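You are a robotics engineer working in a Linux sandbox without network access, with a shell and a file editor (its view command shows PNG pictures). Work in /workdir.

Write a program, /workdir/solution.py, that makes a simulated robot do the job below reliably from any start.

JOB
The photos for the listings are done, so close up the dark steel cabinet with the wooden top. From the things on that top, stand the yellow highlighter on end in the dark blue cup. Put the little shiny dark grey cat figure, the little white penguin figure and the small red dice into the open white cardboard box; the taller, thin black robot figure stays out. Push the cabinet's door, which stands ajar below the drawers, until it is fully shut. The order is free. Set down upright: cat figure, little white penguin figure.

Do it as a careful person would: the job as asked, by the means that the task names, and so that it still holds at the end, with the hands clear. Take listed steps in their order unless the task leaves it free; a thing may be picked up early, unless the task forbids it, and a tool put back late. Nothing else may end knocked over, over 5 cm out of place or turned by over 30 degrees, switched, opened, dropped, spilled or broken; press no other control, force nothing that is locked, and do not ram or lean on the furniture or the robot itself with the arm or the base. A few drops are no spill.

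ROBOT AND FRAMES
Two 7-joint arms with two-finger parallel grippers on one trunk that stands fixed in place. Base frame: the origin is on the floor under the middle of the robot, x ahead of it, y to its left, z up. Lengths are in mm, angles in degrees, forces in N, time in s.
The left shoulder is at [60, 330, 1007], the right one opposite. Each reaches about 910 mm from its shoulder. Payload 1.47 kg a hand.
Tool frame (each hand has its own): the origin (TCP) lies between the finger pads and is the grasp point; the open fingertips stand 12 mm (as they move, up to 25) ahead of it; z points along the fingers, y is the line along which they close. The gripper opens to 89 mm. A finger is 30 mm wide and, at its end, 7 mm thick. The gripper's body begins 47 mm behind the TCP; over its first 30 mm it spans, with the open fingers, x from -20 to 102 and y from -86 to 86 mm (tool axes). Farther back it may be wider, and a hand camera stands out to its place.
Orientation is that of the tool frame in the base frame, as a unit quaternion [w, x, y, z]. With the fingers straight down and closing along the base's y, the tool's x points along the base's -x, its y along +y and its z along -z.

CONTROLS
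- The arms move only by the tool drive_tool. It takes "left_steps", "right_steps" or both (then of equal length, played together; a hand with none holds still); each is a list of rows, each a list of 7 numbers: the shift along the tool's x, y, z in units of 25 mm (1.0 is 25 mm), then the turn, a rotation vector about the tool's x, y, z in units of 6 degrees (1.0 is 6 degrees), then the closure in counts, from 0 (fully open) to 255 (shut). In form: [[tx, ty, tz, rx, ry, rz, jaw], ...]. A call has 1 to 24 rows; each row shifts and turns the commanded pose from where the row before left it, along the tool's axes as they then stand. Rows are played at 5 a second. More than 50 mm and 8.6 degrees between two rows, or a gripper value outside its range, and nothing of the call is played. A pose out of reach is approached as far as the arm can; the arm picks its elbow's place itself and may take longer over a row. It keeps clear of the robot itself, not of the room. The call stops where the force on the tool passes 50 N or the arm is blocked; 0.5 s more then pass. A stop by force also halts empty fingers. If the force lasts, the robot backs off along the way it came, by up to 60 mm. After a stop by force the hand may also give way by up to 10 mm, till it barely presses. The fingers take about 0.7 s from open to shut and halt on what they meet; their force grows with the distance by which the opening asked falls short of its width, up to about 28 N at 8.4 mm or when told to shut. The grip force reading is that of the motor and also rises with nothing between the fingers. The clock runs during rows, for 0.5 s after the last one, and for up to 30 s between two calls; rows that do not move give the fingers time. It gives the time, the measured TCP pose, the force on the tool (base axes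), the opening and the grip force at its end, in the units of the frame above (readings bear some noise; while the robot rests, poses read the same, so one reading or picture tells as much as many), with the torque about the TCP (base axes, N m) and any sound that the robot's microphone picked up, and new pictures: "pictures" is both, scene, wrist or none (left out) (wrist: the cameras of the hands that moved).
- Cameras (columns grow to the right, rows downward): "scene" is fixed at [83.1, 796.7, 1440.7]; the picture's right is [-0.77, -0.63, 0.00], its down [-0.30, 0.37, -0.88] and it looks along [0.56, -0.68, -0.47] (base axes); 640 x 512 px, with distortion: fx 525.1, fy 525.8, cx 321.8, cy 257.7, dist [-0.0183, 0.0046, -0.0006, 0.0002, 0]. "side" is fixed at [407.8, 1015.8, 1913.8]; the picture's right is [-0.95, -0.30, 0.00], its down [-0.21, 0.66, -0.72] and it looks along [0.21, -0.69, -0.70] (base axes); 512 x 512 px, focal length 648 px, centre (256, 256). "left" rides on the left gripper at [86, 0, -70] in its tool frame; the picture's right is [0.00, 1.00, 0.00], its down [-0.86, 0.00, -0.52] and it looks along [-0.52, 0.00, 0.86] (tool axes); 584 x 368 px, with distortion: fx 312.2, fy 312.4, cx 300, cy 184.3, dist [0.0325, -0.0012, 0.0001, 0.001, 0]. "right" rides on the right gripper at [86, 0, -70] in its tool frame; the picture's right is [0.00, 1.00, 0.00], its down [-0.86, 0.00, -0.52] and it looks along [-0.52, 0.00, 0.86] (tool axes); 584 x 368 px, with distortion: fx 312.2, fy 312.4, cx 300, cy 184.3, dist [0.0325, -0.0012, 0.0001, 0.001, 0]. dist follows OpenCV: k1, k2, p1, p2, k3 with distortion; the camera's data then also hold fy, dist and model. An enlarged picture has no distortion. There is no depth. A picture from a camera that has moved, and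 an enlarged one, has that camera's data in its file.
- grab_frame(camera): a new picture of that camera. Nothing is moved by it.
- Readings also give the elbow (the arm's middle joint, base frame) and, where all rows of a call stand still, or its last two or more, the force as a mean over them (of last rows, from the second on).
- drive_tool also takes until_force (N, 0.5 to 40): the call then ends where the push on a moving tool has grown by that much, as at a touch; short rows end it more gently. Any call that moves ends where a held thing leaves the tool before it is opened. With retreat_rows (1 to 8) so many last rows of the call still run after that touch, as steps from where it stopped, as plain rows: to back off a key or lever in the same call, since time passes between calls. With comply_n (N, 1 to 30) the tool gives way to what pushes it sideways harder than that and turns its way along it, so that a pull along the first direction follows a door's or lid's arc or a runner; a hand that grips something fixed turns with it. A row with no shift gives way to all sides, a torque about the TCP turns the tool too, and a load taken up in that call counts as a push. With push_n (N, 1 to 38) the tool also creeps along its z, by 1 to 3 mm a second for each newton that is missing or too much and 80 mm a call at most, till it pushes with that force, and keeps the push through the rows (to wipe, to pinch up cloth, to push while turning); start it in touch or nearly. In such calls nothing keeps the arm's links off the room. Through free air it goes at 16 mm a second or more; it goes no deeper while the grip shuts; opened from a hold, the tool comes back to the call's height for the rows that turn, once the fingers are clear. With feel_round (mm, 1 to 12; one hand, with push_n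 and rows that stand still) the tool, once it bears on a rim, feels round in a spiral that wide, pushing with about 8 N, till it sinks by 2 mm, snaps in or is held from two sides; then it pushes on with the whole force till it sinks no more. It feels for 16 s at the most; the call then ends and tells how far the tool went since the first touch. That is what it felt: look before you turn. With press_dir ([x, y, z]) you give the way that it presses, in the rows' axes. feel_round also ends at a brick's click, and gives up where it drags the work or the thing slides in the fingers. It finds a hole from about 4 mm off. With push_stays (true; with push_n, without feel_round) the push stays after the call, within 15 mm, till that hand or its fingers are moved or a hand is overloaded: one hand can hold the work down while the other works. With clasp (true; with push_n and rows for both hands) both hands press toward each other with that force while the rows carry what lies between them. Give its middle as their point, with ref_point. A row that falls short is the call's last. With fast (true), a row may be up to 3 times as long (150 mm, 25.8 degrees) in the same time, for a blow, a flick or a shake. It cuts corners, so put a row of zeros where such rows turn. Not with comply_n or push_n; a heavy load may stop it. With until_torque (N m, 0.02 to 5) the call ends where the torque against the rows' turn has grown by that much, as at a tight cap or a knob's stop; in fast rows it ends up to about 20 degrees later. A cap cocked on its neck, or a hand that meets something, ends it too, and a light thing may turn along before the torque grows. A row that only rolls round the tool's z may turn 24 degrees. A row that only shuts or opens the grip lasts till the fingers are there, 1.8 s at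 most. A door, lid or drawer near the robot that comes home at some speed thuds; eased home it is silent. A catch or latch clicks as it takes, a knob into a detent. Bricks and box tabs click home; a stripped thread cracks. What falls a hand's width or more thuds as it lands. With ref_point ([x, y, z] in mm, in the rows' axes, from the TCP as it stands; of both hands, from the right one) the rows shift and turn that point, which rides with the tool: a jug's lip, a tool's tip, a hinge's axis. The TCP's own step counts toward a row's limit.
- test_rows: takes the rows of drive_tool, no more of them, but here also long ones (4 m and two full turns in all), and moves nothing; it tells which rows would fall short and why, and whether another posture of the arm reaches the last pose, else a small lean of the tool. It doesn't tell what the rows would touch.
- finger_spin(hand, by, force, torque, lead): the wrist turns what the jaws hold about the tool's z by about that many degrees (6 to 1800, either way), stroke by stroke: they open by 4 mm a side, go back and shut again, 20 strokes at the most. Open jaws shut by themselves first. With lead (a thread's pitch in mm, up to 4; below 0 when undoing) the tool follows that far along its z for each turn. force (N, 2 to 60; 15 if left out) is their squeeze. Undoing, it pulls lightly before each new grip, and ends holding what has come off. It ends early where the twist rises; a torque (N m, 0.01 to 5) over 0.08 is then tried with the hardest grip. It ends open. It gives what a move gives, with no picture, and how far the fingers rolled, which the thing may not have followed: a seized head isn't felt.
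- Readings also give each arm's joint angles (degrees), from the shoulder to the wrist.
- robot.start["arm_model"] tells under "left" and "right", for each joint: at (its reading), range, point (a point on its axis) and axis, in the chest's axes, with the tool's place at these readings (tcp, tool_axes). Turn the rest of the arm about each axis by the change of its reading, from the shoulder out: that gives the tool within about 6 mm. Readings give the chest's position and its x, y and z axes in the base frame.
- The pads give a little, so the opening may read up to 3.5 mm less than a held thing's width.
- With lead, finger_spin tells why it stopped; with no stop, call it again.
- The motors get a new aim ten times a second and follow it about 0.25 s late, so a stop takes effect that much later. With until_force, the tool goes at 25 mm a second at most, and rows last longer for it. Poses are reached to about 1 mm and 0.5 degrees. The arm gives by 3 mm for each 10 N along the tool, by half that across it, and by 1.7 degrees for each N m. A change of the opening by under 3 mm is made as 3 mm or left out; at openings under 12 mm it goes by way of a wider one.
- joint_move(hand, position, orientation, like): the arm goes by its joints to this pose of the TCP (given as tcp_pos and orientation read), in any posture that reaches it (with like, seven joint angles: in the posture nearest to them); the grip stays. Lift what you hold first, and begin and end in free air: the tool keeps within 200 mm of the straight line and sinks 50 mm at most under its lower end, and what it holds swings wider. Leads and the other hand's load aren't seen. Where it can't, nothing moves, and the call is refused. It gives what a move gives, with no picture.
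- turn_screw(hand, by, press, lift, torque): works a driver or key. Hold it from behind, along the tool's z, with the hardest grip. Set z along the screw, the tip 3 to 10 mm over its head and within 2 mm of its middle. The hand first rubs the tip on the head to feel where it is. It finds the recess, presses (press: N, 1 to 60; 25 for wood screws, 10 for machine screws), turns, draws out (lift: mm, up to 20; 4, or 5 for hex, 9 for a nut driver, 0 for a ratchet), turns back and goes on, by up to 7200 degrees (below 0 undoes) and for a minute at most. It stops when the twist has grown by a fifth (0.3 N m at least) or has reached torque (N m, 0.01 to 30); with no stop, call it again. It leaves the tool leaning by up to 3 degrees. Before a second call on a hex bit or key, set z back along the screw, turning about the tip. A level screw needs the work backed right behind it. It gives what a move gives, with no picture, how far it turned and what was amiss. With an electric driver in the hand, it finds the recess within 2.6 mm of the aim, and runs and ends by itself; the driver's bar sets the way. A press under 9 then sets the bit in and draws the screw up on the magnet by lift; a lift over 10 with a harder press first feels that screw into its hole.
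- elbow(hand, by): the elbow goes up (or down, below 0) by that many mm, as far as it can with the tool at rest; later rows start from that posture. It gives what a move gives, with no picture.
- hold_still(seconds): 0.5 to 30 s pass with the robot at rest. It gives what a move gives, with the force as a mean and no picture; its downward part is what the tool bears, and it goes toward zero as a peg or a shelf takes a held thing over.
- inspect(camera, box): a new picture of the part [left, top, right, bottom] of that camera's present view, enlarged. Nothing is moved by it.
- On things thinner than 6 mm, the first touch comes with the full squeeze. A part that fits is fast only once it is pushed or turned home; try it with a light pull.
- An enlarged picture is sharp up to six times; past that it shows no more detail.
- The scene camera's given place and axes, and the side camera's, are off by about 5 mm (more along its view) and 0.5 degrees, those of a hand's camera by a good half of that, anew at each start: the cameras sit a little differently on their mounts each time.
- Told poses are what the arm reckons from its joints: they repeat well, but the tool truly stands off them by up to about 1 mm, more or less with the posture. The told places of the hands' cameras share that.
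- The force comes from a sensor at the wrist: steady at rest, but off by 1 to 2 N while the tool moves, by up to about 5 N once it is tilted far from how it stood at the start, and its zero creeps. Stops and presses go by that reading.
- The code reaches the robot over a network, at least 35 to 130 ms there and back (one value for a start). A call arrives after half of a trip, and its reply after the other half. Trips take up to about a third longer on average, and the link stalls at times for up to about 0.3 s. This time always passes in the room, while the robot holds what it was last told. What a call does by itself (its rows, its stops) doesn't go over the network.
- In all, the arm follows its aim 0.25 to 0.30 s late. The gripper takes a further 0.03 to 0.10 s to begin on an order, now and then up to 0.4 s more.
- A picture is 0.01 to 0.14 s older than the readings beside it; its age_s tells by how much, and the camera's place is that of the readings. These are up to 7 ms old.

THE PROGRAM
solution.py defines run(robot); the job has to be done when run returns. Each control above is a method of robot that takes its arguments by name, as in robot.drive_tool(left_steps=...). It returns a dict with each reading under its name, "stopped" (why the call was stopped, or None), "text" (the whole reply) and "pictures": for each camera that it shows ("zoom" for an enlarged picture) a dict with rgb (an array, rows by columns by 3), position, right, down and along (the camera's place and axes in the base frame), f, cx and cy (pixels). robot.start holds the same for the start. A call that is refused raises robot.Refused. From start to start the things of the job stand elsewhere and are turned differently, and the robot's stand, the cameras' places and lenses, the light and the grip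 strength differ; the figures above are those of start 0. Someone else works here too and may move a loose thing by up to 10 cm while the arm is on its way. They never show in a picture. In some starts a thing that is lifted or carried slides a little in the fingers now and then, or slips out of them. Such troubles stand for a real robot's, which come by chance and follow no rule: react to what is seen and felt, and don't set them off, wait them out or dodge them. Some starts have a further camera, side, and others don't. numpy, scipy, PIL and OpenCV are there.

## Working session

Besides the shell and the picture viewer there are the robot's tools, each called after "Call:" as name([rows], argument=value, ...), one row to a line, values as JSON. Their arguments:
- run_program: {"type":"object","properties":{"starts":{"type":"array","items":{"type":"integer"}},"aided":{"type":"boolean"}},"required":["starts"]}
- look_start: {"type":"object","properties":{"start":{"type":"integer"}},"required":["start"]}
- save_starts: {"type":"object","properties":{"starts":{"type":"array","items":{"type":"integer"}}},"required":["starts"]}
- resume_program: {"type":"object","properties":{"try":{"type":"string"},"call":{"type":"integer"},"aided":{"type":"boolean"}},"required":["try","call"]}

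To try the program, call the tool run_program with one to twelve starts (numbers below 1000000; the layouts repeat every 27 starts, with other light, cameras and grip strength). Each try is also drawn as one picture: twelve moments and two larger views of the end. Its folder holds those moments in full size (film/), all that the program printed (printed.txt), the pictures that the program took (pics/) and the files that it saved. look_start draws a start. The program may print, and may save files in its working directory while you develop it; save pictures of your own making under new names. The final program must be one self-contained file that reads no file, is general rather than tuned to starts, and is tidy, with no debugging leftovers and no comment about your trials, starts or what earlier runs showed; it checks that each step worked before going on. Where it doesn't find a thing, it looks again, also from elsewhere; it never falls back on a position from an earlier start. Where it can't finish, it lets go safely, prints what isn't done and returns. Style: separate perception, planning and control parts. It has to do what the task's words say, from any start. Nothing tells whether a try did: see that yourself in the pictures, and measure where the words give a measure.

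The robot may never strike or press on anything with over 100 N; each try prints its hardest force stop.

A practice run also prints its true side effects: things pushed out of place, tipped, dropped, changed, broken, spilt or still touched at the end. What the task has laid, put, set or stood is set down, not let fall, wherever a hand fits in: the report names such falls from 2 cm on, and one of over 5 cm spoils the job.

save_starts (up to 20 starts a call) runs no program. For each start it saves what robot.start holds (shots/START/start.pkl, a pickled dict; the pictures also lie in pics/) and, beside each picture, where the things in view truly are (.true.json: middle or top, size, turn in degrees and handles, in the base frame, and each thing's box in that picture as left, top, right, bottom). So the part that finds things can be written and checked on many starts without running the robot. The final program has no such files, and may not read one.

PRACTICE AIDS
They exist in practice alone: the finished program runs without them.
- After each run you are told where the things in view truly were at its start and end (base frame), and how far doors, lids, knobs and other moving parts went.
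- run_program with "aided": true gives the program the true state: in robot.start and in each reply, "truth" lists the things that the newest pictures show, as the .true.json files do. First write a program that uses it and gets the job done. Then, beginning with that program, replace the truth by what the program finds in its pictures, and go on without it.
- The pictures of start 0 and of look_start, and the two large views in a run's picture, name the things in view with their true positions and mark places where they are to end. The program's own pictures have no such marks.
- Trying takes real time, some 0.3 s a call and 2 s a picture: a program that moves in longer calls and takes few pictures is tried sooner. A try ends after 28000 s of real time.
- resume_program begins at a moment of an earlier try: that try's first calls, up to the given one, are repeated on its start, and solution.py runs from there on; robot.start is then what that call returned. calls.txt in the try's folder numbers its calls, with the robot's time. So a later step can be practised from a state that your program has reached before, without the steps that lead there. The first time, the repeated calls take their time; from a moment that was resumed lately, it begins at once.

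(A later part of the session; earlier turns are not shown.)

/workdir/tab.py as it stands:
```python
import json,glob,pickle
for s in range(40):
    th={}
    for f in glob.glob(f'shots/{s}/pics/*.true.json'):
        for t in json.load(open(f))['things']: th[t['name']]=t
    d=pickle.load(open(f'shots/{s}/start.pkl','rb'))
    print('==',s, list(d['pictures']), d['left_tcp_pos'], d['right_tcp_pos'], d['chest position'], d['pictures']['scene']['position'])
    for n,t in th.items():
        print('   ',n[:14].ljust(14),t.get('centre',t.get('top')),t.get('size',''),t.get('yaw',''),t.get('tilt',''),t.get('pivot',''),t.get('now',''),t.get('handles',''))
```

```bash
cd /workdir; mkdir -p v; cat > mont.py <<'E'
import sys,pickle,numpy as np
from PIL import Image,ImageDraw
cam=sys.argv[1]; ss=[int(a) for a in sys.argv[3:]]
ims=[]
for s in ss:
    d=pickle.load(open(f'shots/{s}/start.pkl','rb'))
    im=Image.fromarray(d['pictures'][cam]['rgb']); ImageDraw.Draw(im).text((5,5),str(s),fill=(255,0,0)); ims.append(im)
w,h=ims[0].size; n=3
M=Image.new('RGB',(w*n,h*((len(ims)+n-1)//n)))
for i,im in enumerate(ims): M.paste(im,(w*(i%n),h*(i//n)))
M.save(sys.argv[2])
E
python3 mont.py scene v/a.png 0 1 2 3 4 5 6 7 8; python3 mont.py scene v/b.png 9 10 11 12 13 14 15 16 17; python3 mont.py scene v/c.png 18 19 20 21 22 23 24 25 26
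```

```text
(no output)
```

View /workdir/v/a.png

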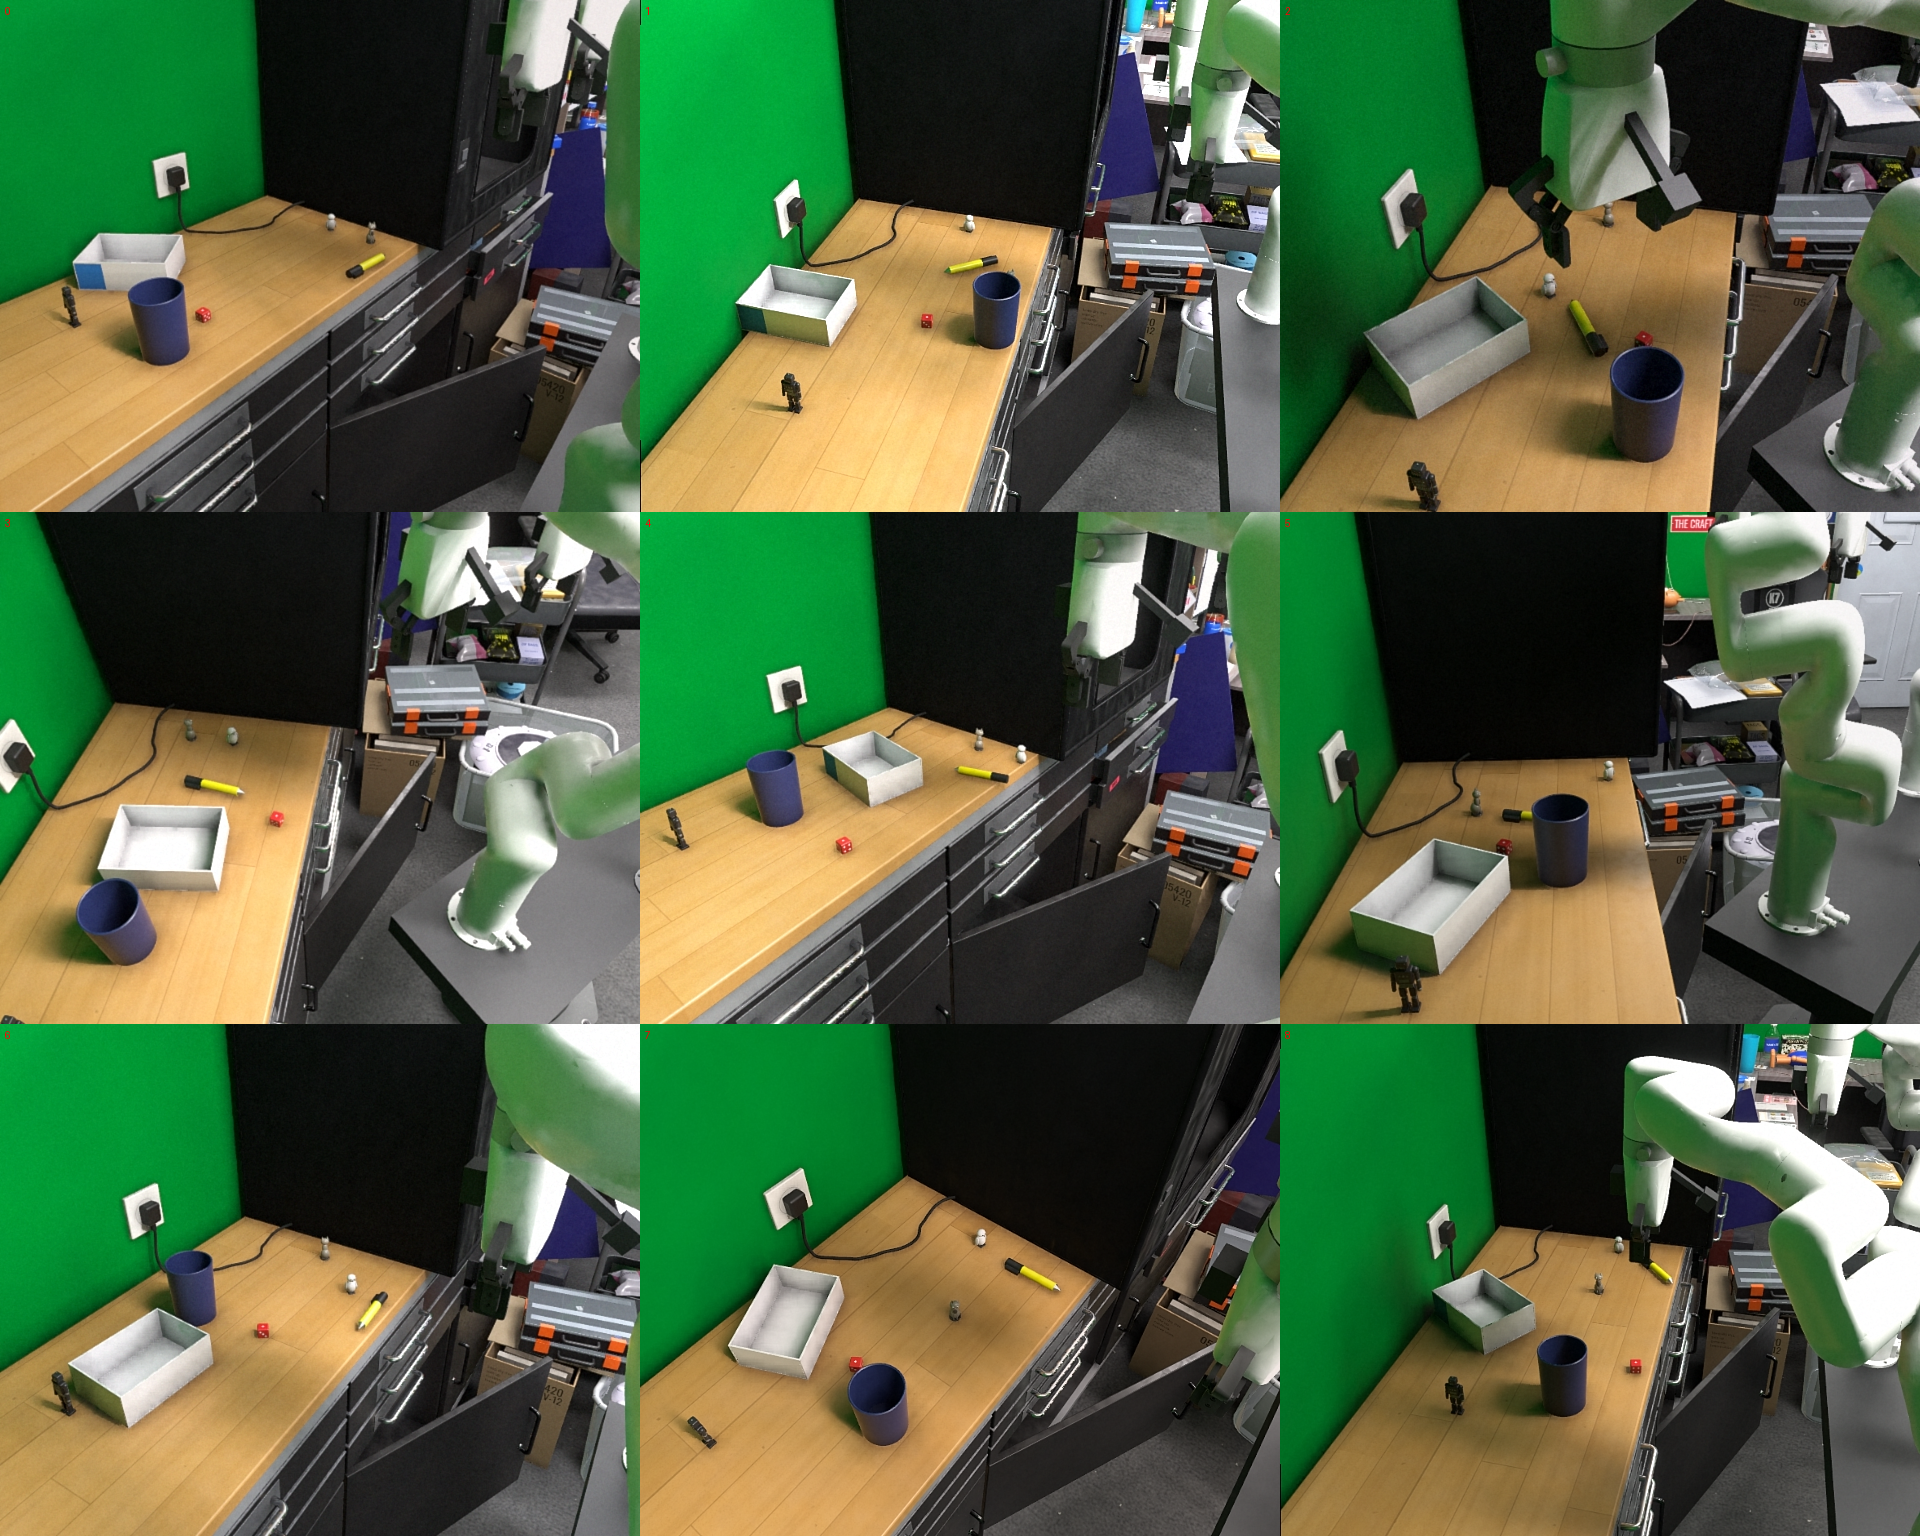

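View /workdir/v/b.png

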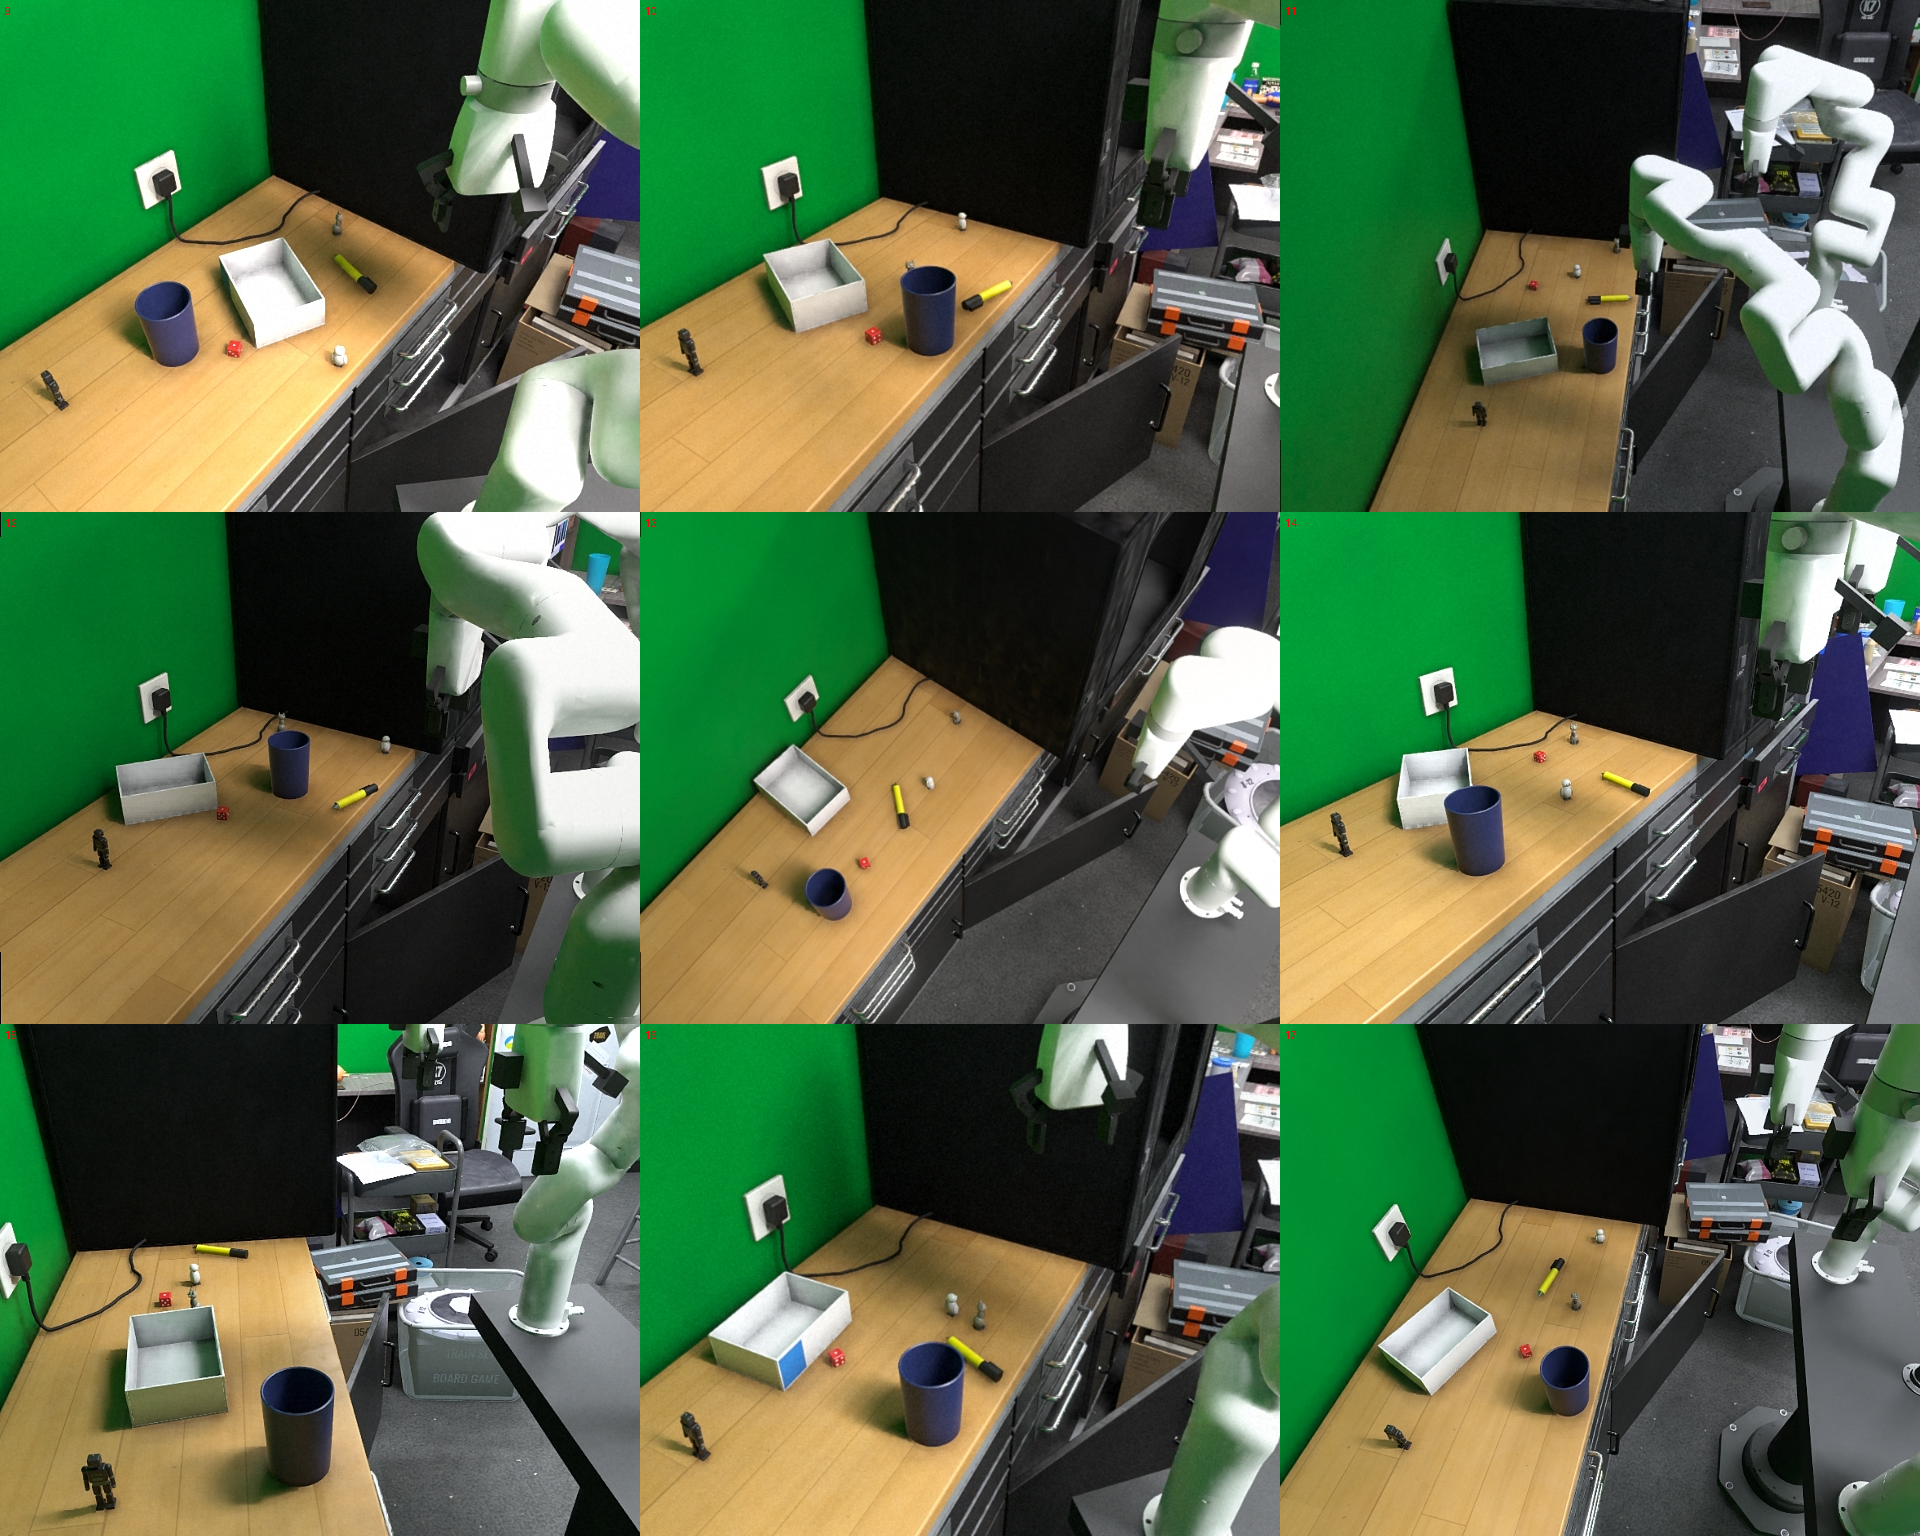

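View /workdir/v/c.png

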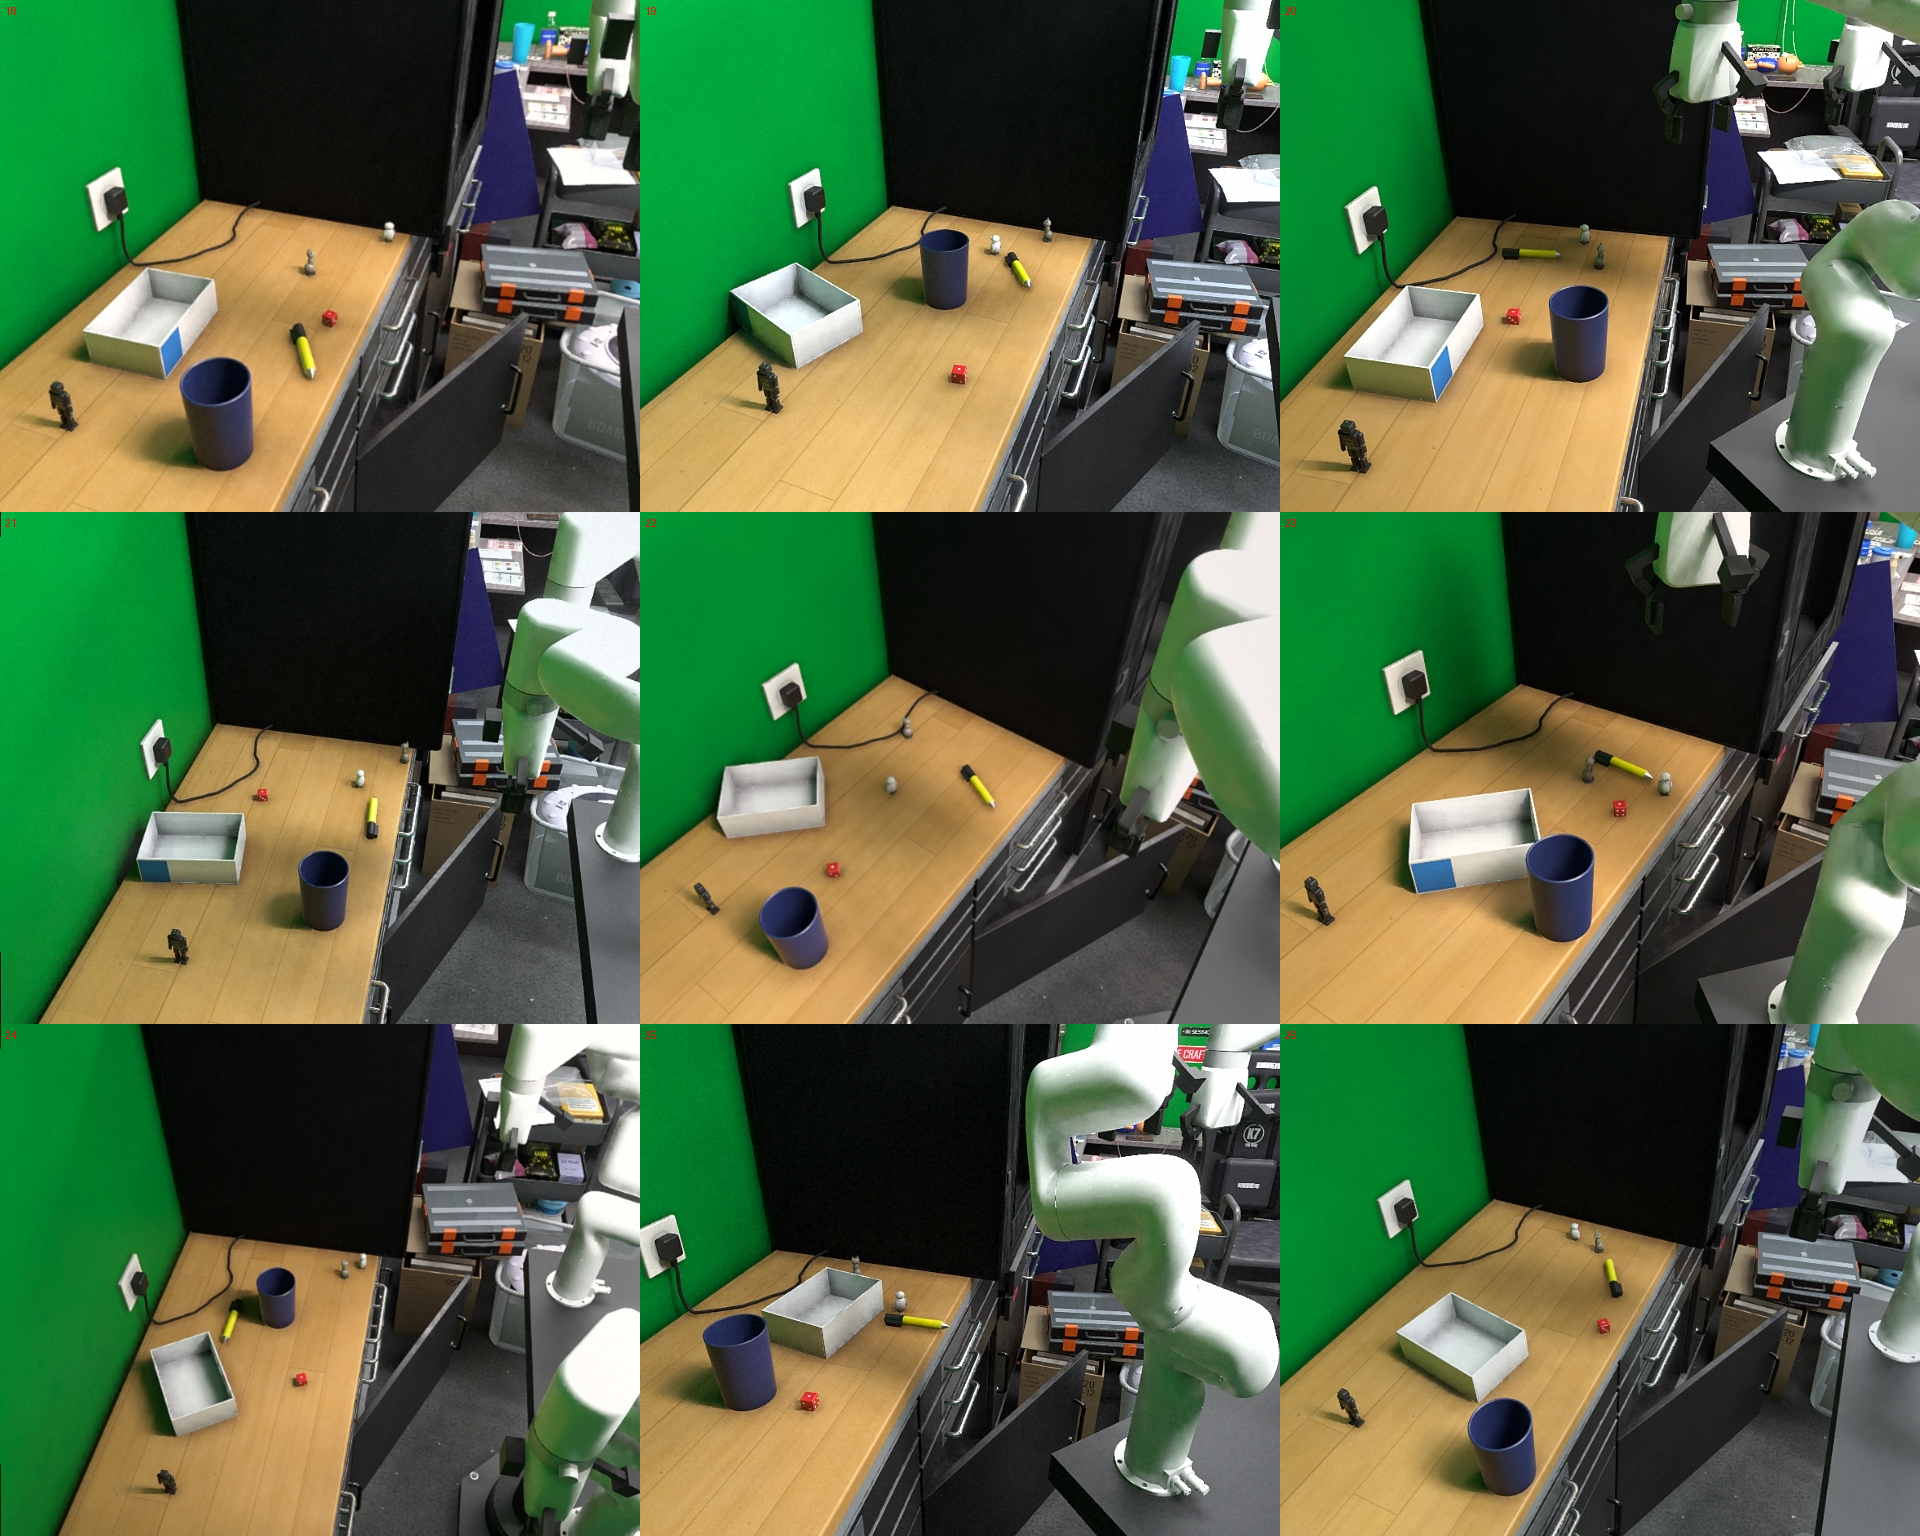

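```bash
cd /workdir; python3 tab.py | sed -n '260,330p'; python3 tab.py | grep '=='
```

```text
    dice           [258.0, 829.0, 939.0] [19.0, 19.0, 19.0] -129.0 0   
    second cabinet [392.0, 363.0, 382.0]    [275.0, 657.0, 0.0] 25.0 [[448.0, 97.0, 395.0]]
    light tent but [483.0, 362.0, 1130.0]     -0.0 [[481.0, 361.0, 1130.0]]
== 26 ['scene', 'right', 'left', 'side'] [312.3, 72.4, 1246.5] [292.0, -131.9, 1277.9] [-0.2, -0.1, 1006.9] [ 311.9  708.3 1609.4]
    highlighter    [630.0, -63.0, 937.0] [99.0, 22.0, 16.0] 121.0 14   
    pen cup        [598.0, 378.0, 934.0] [50.0, 50.0] 100.0    
    little cat fig [695.0, -141.0, 955.0] [23.0, 20.0, 50.0] 138.0 0   
    open white box [777.0, 222.0, 933.0] [140.0, 90.0] -11.0    
    little penguin [761.0, -160.0, 950.0] [25.0, 17.0, 39.0] -12.0 0   
    dice           [592.0, 72.0, 939.0] [19.0, 19.0, 19.0] -45.0 0   
    second cabinet [434.0, -221.0, 382.0]    [559.0, 70.0, 0.0] 25.0 [[285.0, -448.0, 395.0]]
    light tent but [497.0, -285.0, 1130.0]     -0.0 [[495.0, -285.0, 1130.0]]
== 27 ['scene', 'right', 'left', 'side'] [340.9, 192.8, 1262.7] [307.6, -89.2, 1280.7] [0.0, 0.1, 1006.9] [ 389.2  633.4 1760.1]
    highlighter    [578.0, 32.0, 937.0] [99.0, 22.0, 16.0] 84.0 14   
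    pen cup        [673.0, 447.0, 934.0] [50.0, 50.0] 20.0    
    little cat fig [640.0, -75.0, 955.0] [23.0, 20.0, 50.0] -118.0 0   
    open white box [917.0, 339.0, 933.0] [140.0, 90.0] -143.0    
    little penguin [746.0, -67.0, 950.0] [25.0, 17.0, 39.0] 51.0 0   
    dice           [694.0, 354.0, 939.0] [19.0, 19.0, 19.0] 93.0 0   
    second cabinet [434.0, -121.0, 382.0]    [559.0, 170.0, 0.0] 25.0 [[285.0, -348.0, 395.0]]
    light tent but [497.0, -185.0, 1130.0]     -0.0 [[495.0, -185.0, 1130.0]]
== 28 ['scene', 'right', 'left', 'side'] [299.5, 114.4, 1300.1] [343.3, -186.4, 1277.1] [-0.0, -0.2, 1007.1] [ 212.6  709.8 1404.8]
    highlighter    [686.0, -37.0, 937.0] [99.0, 22.0, 16.0] -141.0 14   
    pen cup        [595.0, 149.0, 934.0] [50.0, 50.0] -107.0    
    little cat fig [598.0, 13.0, 955.0] [23.0, 20.0, 50.0] -135.0 0   
    open white box [944.0, 197.0, 933.0] [140.0, 90.0] -180.0    
    little penguin [727.0, -167.0, 950.0] [25.0, 17.0, 39.0] -8.0 0   
    dice           [717.0, 155.0, 939.0] [19.0, 19.0, 19.0] -79.0 0   
    second cabinet [434.0, -221.0, 382.0]    [559.0, 70.0, 0.0] 25.0 [[285.0, -448.0, 395.0]]
    light tent but [497.0, -285.0, 1130.0]     -0.0 [[495.0, -285.0, 1130.0]]
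    brush cup      [595.0, 149.0, 985.0] [80.0, 78.0, 110.0] -107.0 0   
== 29 ['scene', 'right', 'left', 'side'] [288.3, 425.8, 1224.8] [320.5, 7.0, 1250.7] [0.1, -0.1, 1007.0] [-112.3  734.8 1746.9]
    highlighter    [345.0, 637.0, 937.0] [99.0, 22.0, 16.0] 169.0 14   
    pen cup        [159.0, 675.0, 934.0] [50.0, 50.0] -171.0    
    little cat fig [546.0, 473.0, 955.0] [23.0, 20.0, 50.0] 74.0 0   
    open white box [399.0, 817.0, 933.0] [140.0, 90.0] 99.0    
    little penguin [440.0, 646.0, 950.0] [25.0, 17.0, 39.0] -79.0 0   
    dice           [278.0, 590.0, 939.0] [19.0, 19.0, 19.0] -70.0 0   
    second cabinet [357.0, 186.0, 382.0]    [240.0, 480.0, 0.0] 25.0 [[413.0, -79.0, 395.0]]
    light tent but [447.0, 186.0, 1130.0]     -0.0 [[446.0, 184.0, 1130.0]]
    brush cup      [159.0, 675.0, 985.0] [80.0, 78.0, 110.0] -171.0 0   
    turntable butt [619.0, 103.0, 988.0]     -0.0 [[618.0, 102.0, 988.0]]
== 30 ['scene', 'right', 'left', 'side'] [289.8, 360.9, 1260.3] [319.8, 8.0, 1181.2] [0.2, -0.1, 1007.0] [-161.5  842.6 1628.5]
    highlighter    [477.0, 639.0, 937.0] [99.0, 22.0, 16.0] 37.0 14   
    little cat fig [619.0, 612.0, 955.0] [23.0, 20.0, 50.0] 48.0 0   
    open white box [390.0, 760.0, 933.0] [140.0, 90.0] 52.0    
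    little penguin [558.0, 550.0, 950.0] [25.0, 17.0, 39.0] -87.0 0   
    dice           [348.0, 584.0, 939.0] [19.0, 19.0, 19.0] 32.0 0   
    second cabinet [393.0, 292.0, 382.0]    [275.0, 586.0, 0.0] 25.0 [[448.0, 27.0, 395.0]]
    light tent but [483.0, 292.0, 1130.0]     -0.0 [[481.0, 290.0, 1130.0]]
== 31 ['scene', 'right', 'left', 'side'] [367.4, 136.3, 1235.1] [340.3, -194.7, 1201.8] [0.1, -0.1, 1007.0] [ 405.7  701.2 1557.1]
    highlighter    [643.0, -29.0, 937.0] [99.0, 22.0, 16.0] -165.0 14   
    pen cup        [847.0, 296.0, 934.0] [50.0, 50.0] -103.0    
    little cat fig [724.0, -124.0, 955.0] [23.0, 20.0, 50.0] 22.0 0   
    open white box [812.0, 109.0, 933.0] [140.0, 90.0] 169.0    
    little penguin [616.0, -128.0, 950.0] [25.0, 17.0, 39.0] -11.0 0   
    dice           [682.0, 294.0, 939.0] [19.0, 19.0, 19.0] 170.0 0   
    second cabinet [484.0, -171.0, 382.0]    [609.0, 120.0, 0.0] 25.0 [[335.0, -398.0, 395.0]]
    light tent but [547.0, -235.0, 1130.0]     -0.0 [[545.0, -235.0, 1130.0]]
== 32 ['scene', 'right', 'left', 'side'] [313.5, 454.6, 1234.4] [326.9, -330.3, 1229.7] [-0.0, 0.1, 1007.1] [-281.7 1110.  1552.6]
    highlighter    [406.0, 635.0, 937.0] [99.0, 22.0, 16.0] 30.0 14   
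    pen cup        [267.0, 703.0, 934.0] [50.0, 50.0] 25.0    
    little cat fig [499.0, 682.0, 955.0] [23.0, 20.0, 50.0] -40.0 0   
    open white box [316.0, 883.0, 933.0] [140.0, 90.0] 111.0    
    little penguin [415.0, 436.0, 950.0] [25.0, 17.0, 39.0] 89.0 0   
    dice           [371.0, 726.0, 939.0] [19.0, 19.0, 19.0] 111.0 0   
    second cabinet [357.0, 257.0, 382.0]    [240.0, 551.0, 0.0] 25.0 [[413.0, -9.0, 395.0]]
    light tent but [449.0, 259.0, 1130.0]     -0.0 [[447.0, 258.0, 1130.0]]
    brush cup      [267.0, 703.0, 985.0] [80.0, 78.0, 110.0] 25.0 0   
== 33 ['scene', 'right', 'left', 'side'] [319.6, 13.9, 1203.9] [274.6, -279.2, 1225.8] [0.0, 0.1, 1006.9] [ 501.   796.9 1836.2]
    highlighter    [583.0, -244.0, 937.0] [99.0, 22.0, 16.0] -86.0 14   
== 0 ['scene', 'right', 'left', 'side'] [302.2, 107.2, 1279.2] [287.0, -143.4, 1287.1] [0.1, -0.0, 1007.1] [  83.1  796.7 1440.7]
== 1 ['scene', 'right', 'left', 'side'] [313.1, 68.9, 1239.1] [343.9, -187.2, 1217.5] [-0.1, -0.0, 1007.0] [ 417.6 1016.4 1701.2]
== 2 ['scene', 'right', 'left', 'side'] [186.4, 710.3, 1225.1] [318.7, 31.4, 1181.1] [0.0, -0.1, 1006.9] [-207.   956.2 1552.7]
== 3 ['scene', 'right', 'left', 'side'] [262.1, 381.4, 1272.3] [319.4, 21.9, 1180.4] [-0.2, -0.1, 1006.9] [-122.2  832.9 1661.6]
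== 4 ['scene', 'right', 'left', 'side'] [378.7, 100.1, 1214.0] [289.4, -137.3, 1295.8] [0.0, 0.0, 1007.1] [ 130.4  683.3 1432.5]
== 5 ['scene', 'right', 'left', 'side'] [265.4, 288.1, 1309.9] [327.0, -329.9, 1229.6] [0.1, 0.0, 1006.9] [-260.6 1199.1 1459.3]
== 6 ['scene', 'right', 'left', 'side'] [320.2, 0.5, 1225.5] [293.4, -358.3, 1288.3] [0.1, 0.0, 1006.8] [ 234.4  517.1 1546.3]
== 7 ['scene', 'right', 'left', 'side'] [312.8, 69.9, 1271.6] [341.3, -192.0, 1264.2] [-0.1, 0.1, 1007.1] [ 348.   450.3 1742.7]
== 8 ['scene', 'right', 'left', 'side'] [531.2, 56.7, 1181.0] [270.0, -283.5, 1260.4] [-0.0, -0.0, 1007.0] [ 384.6  971.3 1698.2]
== 9 ['scene', 'right', 'left', 'side'] [260.6, 382.3, 1219.1] [320.5, 1.2, 1254.8] [-0.0, 0.1, 1007.1] [-245.8  630.7 1618.8]
== 10 ['scene', 'right', 'left', 'side'] [318.7, 32.3, 1214.0] [324.1, -219.9, 1269.5] [-0.1, 0.3, 1006.9] [ 239.   589.6 1441.5]
== 11 ['scene', 'right', 'left', 'side'] [531.9, 53.3, 1180.5] [313.8, -234.3, 1242.8] [0.2, 0.1, 1007.1] [ 479.9 1074.8 2146.6]
== 12 ['scene', 'right', 'left', 'side'] [320.2, 13.1, 1220.0] [300.7, -250.5, 1262.1] [-0.0, -0.2, 1007.1] [  71.9  847.4 1619.7]
== 13 ['scene', 'right', 'left', 'side'] [399.7, 541.3, 1233.7] [312.6, -235.9, 1252.4] [0.0, -0.0, 1007.0] [ 250.2  412.5 2295.7]
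== 14 ['scene', 'right', 'left', 'side'] [346.1, 182.7, 1224.0] [348.9, -178.4, 1243.5] [-0.0, 0.1, 1007.2] [ 188.9  756.  1426.9]
== 15 ['scene', 'right', 'left', 'side'] [319.8, -19.3, 1227.8] [348.5, -412.8, 1245.0] [-0.2, -0.0, 1007.0] [ 672.3  655.7 1454.6]
== 16 ['scene', 'right', 'left', 'side'] [347.2, 437.2, 1244.6] [320.3, 8.0, 1181.0] [0.1, -0.1, 1007.1] [-296.6  794.9 1546.9]
== 17 ['scene', 'right', 'left', 'side'] [299.6, 113.6, 1277.7] [371.7, -122.0, 1235.3] [-0.1, -0.1, 1007.2] [ 516.5  634.8 1662.4]
== 18 ['scene', 'right', 'left', 'side'] [308.6, 86.8, 1291.5] [329.8, -210.8, 1215.4] [0.0, 0.1, 1007.1] [ 405.3  748.8 1513.6]
== 19 ['scene', 'right', 'left', 'side'] [301.6, 108.1, 1297.2] [359.5, -154.7, 1223.7] [0.3, 0.2, 1007.0] [ 413.1  803.6 1454.5]
== 20 ['scene', 'right', 'left', 'side'] [337.0, 385.8, 1208.5] [318.3, 39.9, 1180.7] [0.0, 0.2, 1007.2] [-264.3  957.8 1467.7]
== 21 ['scene', 'right', 'left', 'side'] [385.7, 67.1, 1181.2] [325.5, -216.4, 1211.5] [-0.1, 0.1, 1007.0] [ 496.4  867.6 1815.4]
== 22 ['scene', 'right', 'left', 'side'] [332.6, 207.1, 1267.0] [369.9, -129.5, 1224.4] [-0.1, 0.1, 1007.0] [ 285.2  621.8 1734.2]
== 23 ['scene', 'right', 'left', 'side'] [321.2, 460.0, 1253.1] [315.6, 54.7, 1221.7] [0.1, -0.1, 1007.0] [-314.9  748.9 1527.9]
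== 24 ['scene', 'right', 'left', 'side'] [298.3, 501.7, 1238.9] [327.1, -214.5, 1240.5] [-0.1, -0.3, 1006.8] [ 498.1  895.6 2051.9]
== 25 ['scene', 'right', 'left', 'side'] [270.9, 282.4, 1254.2] [320.0, 17.4, 1181.7] [0.1, 0.1, 1006.9] [-321.1  918.  1421.5]
== 26 ['scene', 'right', 'left', 'side'] [312.3, 72.4, 1246.5] [292.0, -131.9, 1277.9] [-0.2, -0.1, 1006.9] [ 311.9  708.3 1609.4]
== 27 ['scene', 'right', 'left', 'side'] [340.9, 192.8, 1262.7] [307.6, -89.2, 1280.7] [0.0, 0.1, 1006.9] [ 389.2  633.4 1760.1]
== 28 ['scene', 'right', 'left', 'side'] [299.5, 114.4, 1300.1] [343.3, -186.4, 1277.1] [-0.0, -0.2, 1007.1] [ 212.6  709.8 1404.8]
== 29 ['scene', 'right', 'left', 'side'] [288.3, 425.8, 1224.8] [320.5, 7.0, 1250.7] [0.1, -0.1, 1007.0] [-112.3  734.8 1746.9]
== 30 ['scene', 'right', 'left', 'side'] [289.8, 360.9, 1260.3] [319.8, 8.0, 1181.2] [0.2, -0.1, 1007.0] [-161.5  842.6 1628.5]
== 31 ['scene', 'right', 'left', 'side'] [367.4, 136.3, 1235.1] [340.3, -194.7, 1201.8] [0.1, -0.1, 1007.0] [ 405.7  701.2 1557.1]
== 32 ['scene', 'right', 'left', 'side'] [313.5, 454.6, 1234.4] [326.9, -330.3, 1229.7] [-0.0, 0.1, 1007.1] [-281.7 1110.  1552.6]
== 33 ['scene', 'right', 'left', 'side'] [319.6, 13.9, 1203.9] [274.6, -279.2, 1225.8] [0.0, 0.1, 1006.9] [ 501.   796.9 1836.2]
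== 34 ['scene', 'right', 'left', 'side'] [377.4, 104.0, 1216.6] [288.7, -138.6, 1277.1] [0.1, -0.1, 1006.9] [ 451.1  676.1 1580.3]
== 35 ['scene', 'right', 'left', 'side'] [389.0, 47.4, 1290.4] [308.5, -241.2, 1280.7] [-0.1, 0.1, 1006.9] [ 530.8  452.8 1752.2]
== 36 ['scene', 'right', 'left', 'side'] [266.4, 288.2, 1259.3] [318.6, 40.5, 1181.1] [-0.0, 0.2, 1006.9] [-359.3  826.2 1386.5]
== 37 ['scene', 'right', 'left', 'side'] [460.8, 42.5, 1248.1] [370.5, -333.6, 1221.6] [-0.0, 0.1, 1007.0] [ 402.   449.7 1658.5]
== 38 ['scene', 'right', 'left', 'side'] [460.4, 48.6, 1241.9] [278.5, -275.5, 1259.0] [-0.0, -0.1, 1007.0] [ 406.7  595.8 1540.8]
== 39 ['scene', 'right', 'left', 'side'] [319.1, 28.9, 1180.9] [304.1, -246.1, 1216.6] [0.0, -0.1, 1007.1] [ 452.   705.  1913.7]
```

```bash
cd /workdir; python3 mont.py left v/a.png 1 2 3 5 6 8 11 13 15 16 21 24; python3 mont.py side v/b.png 1 2 3 5 6 8 11 13 15;  python3 mont.py right v/c.png 1 2 3 5 6 8 11 13 15 16 21 24
```

```text
(no output)
```

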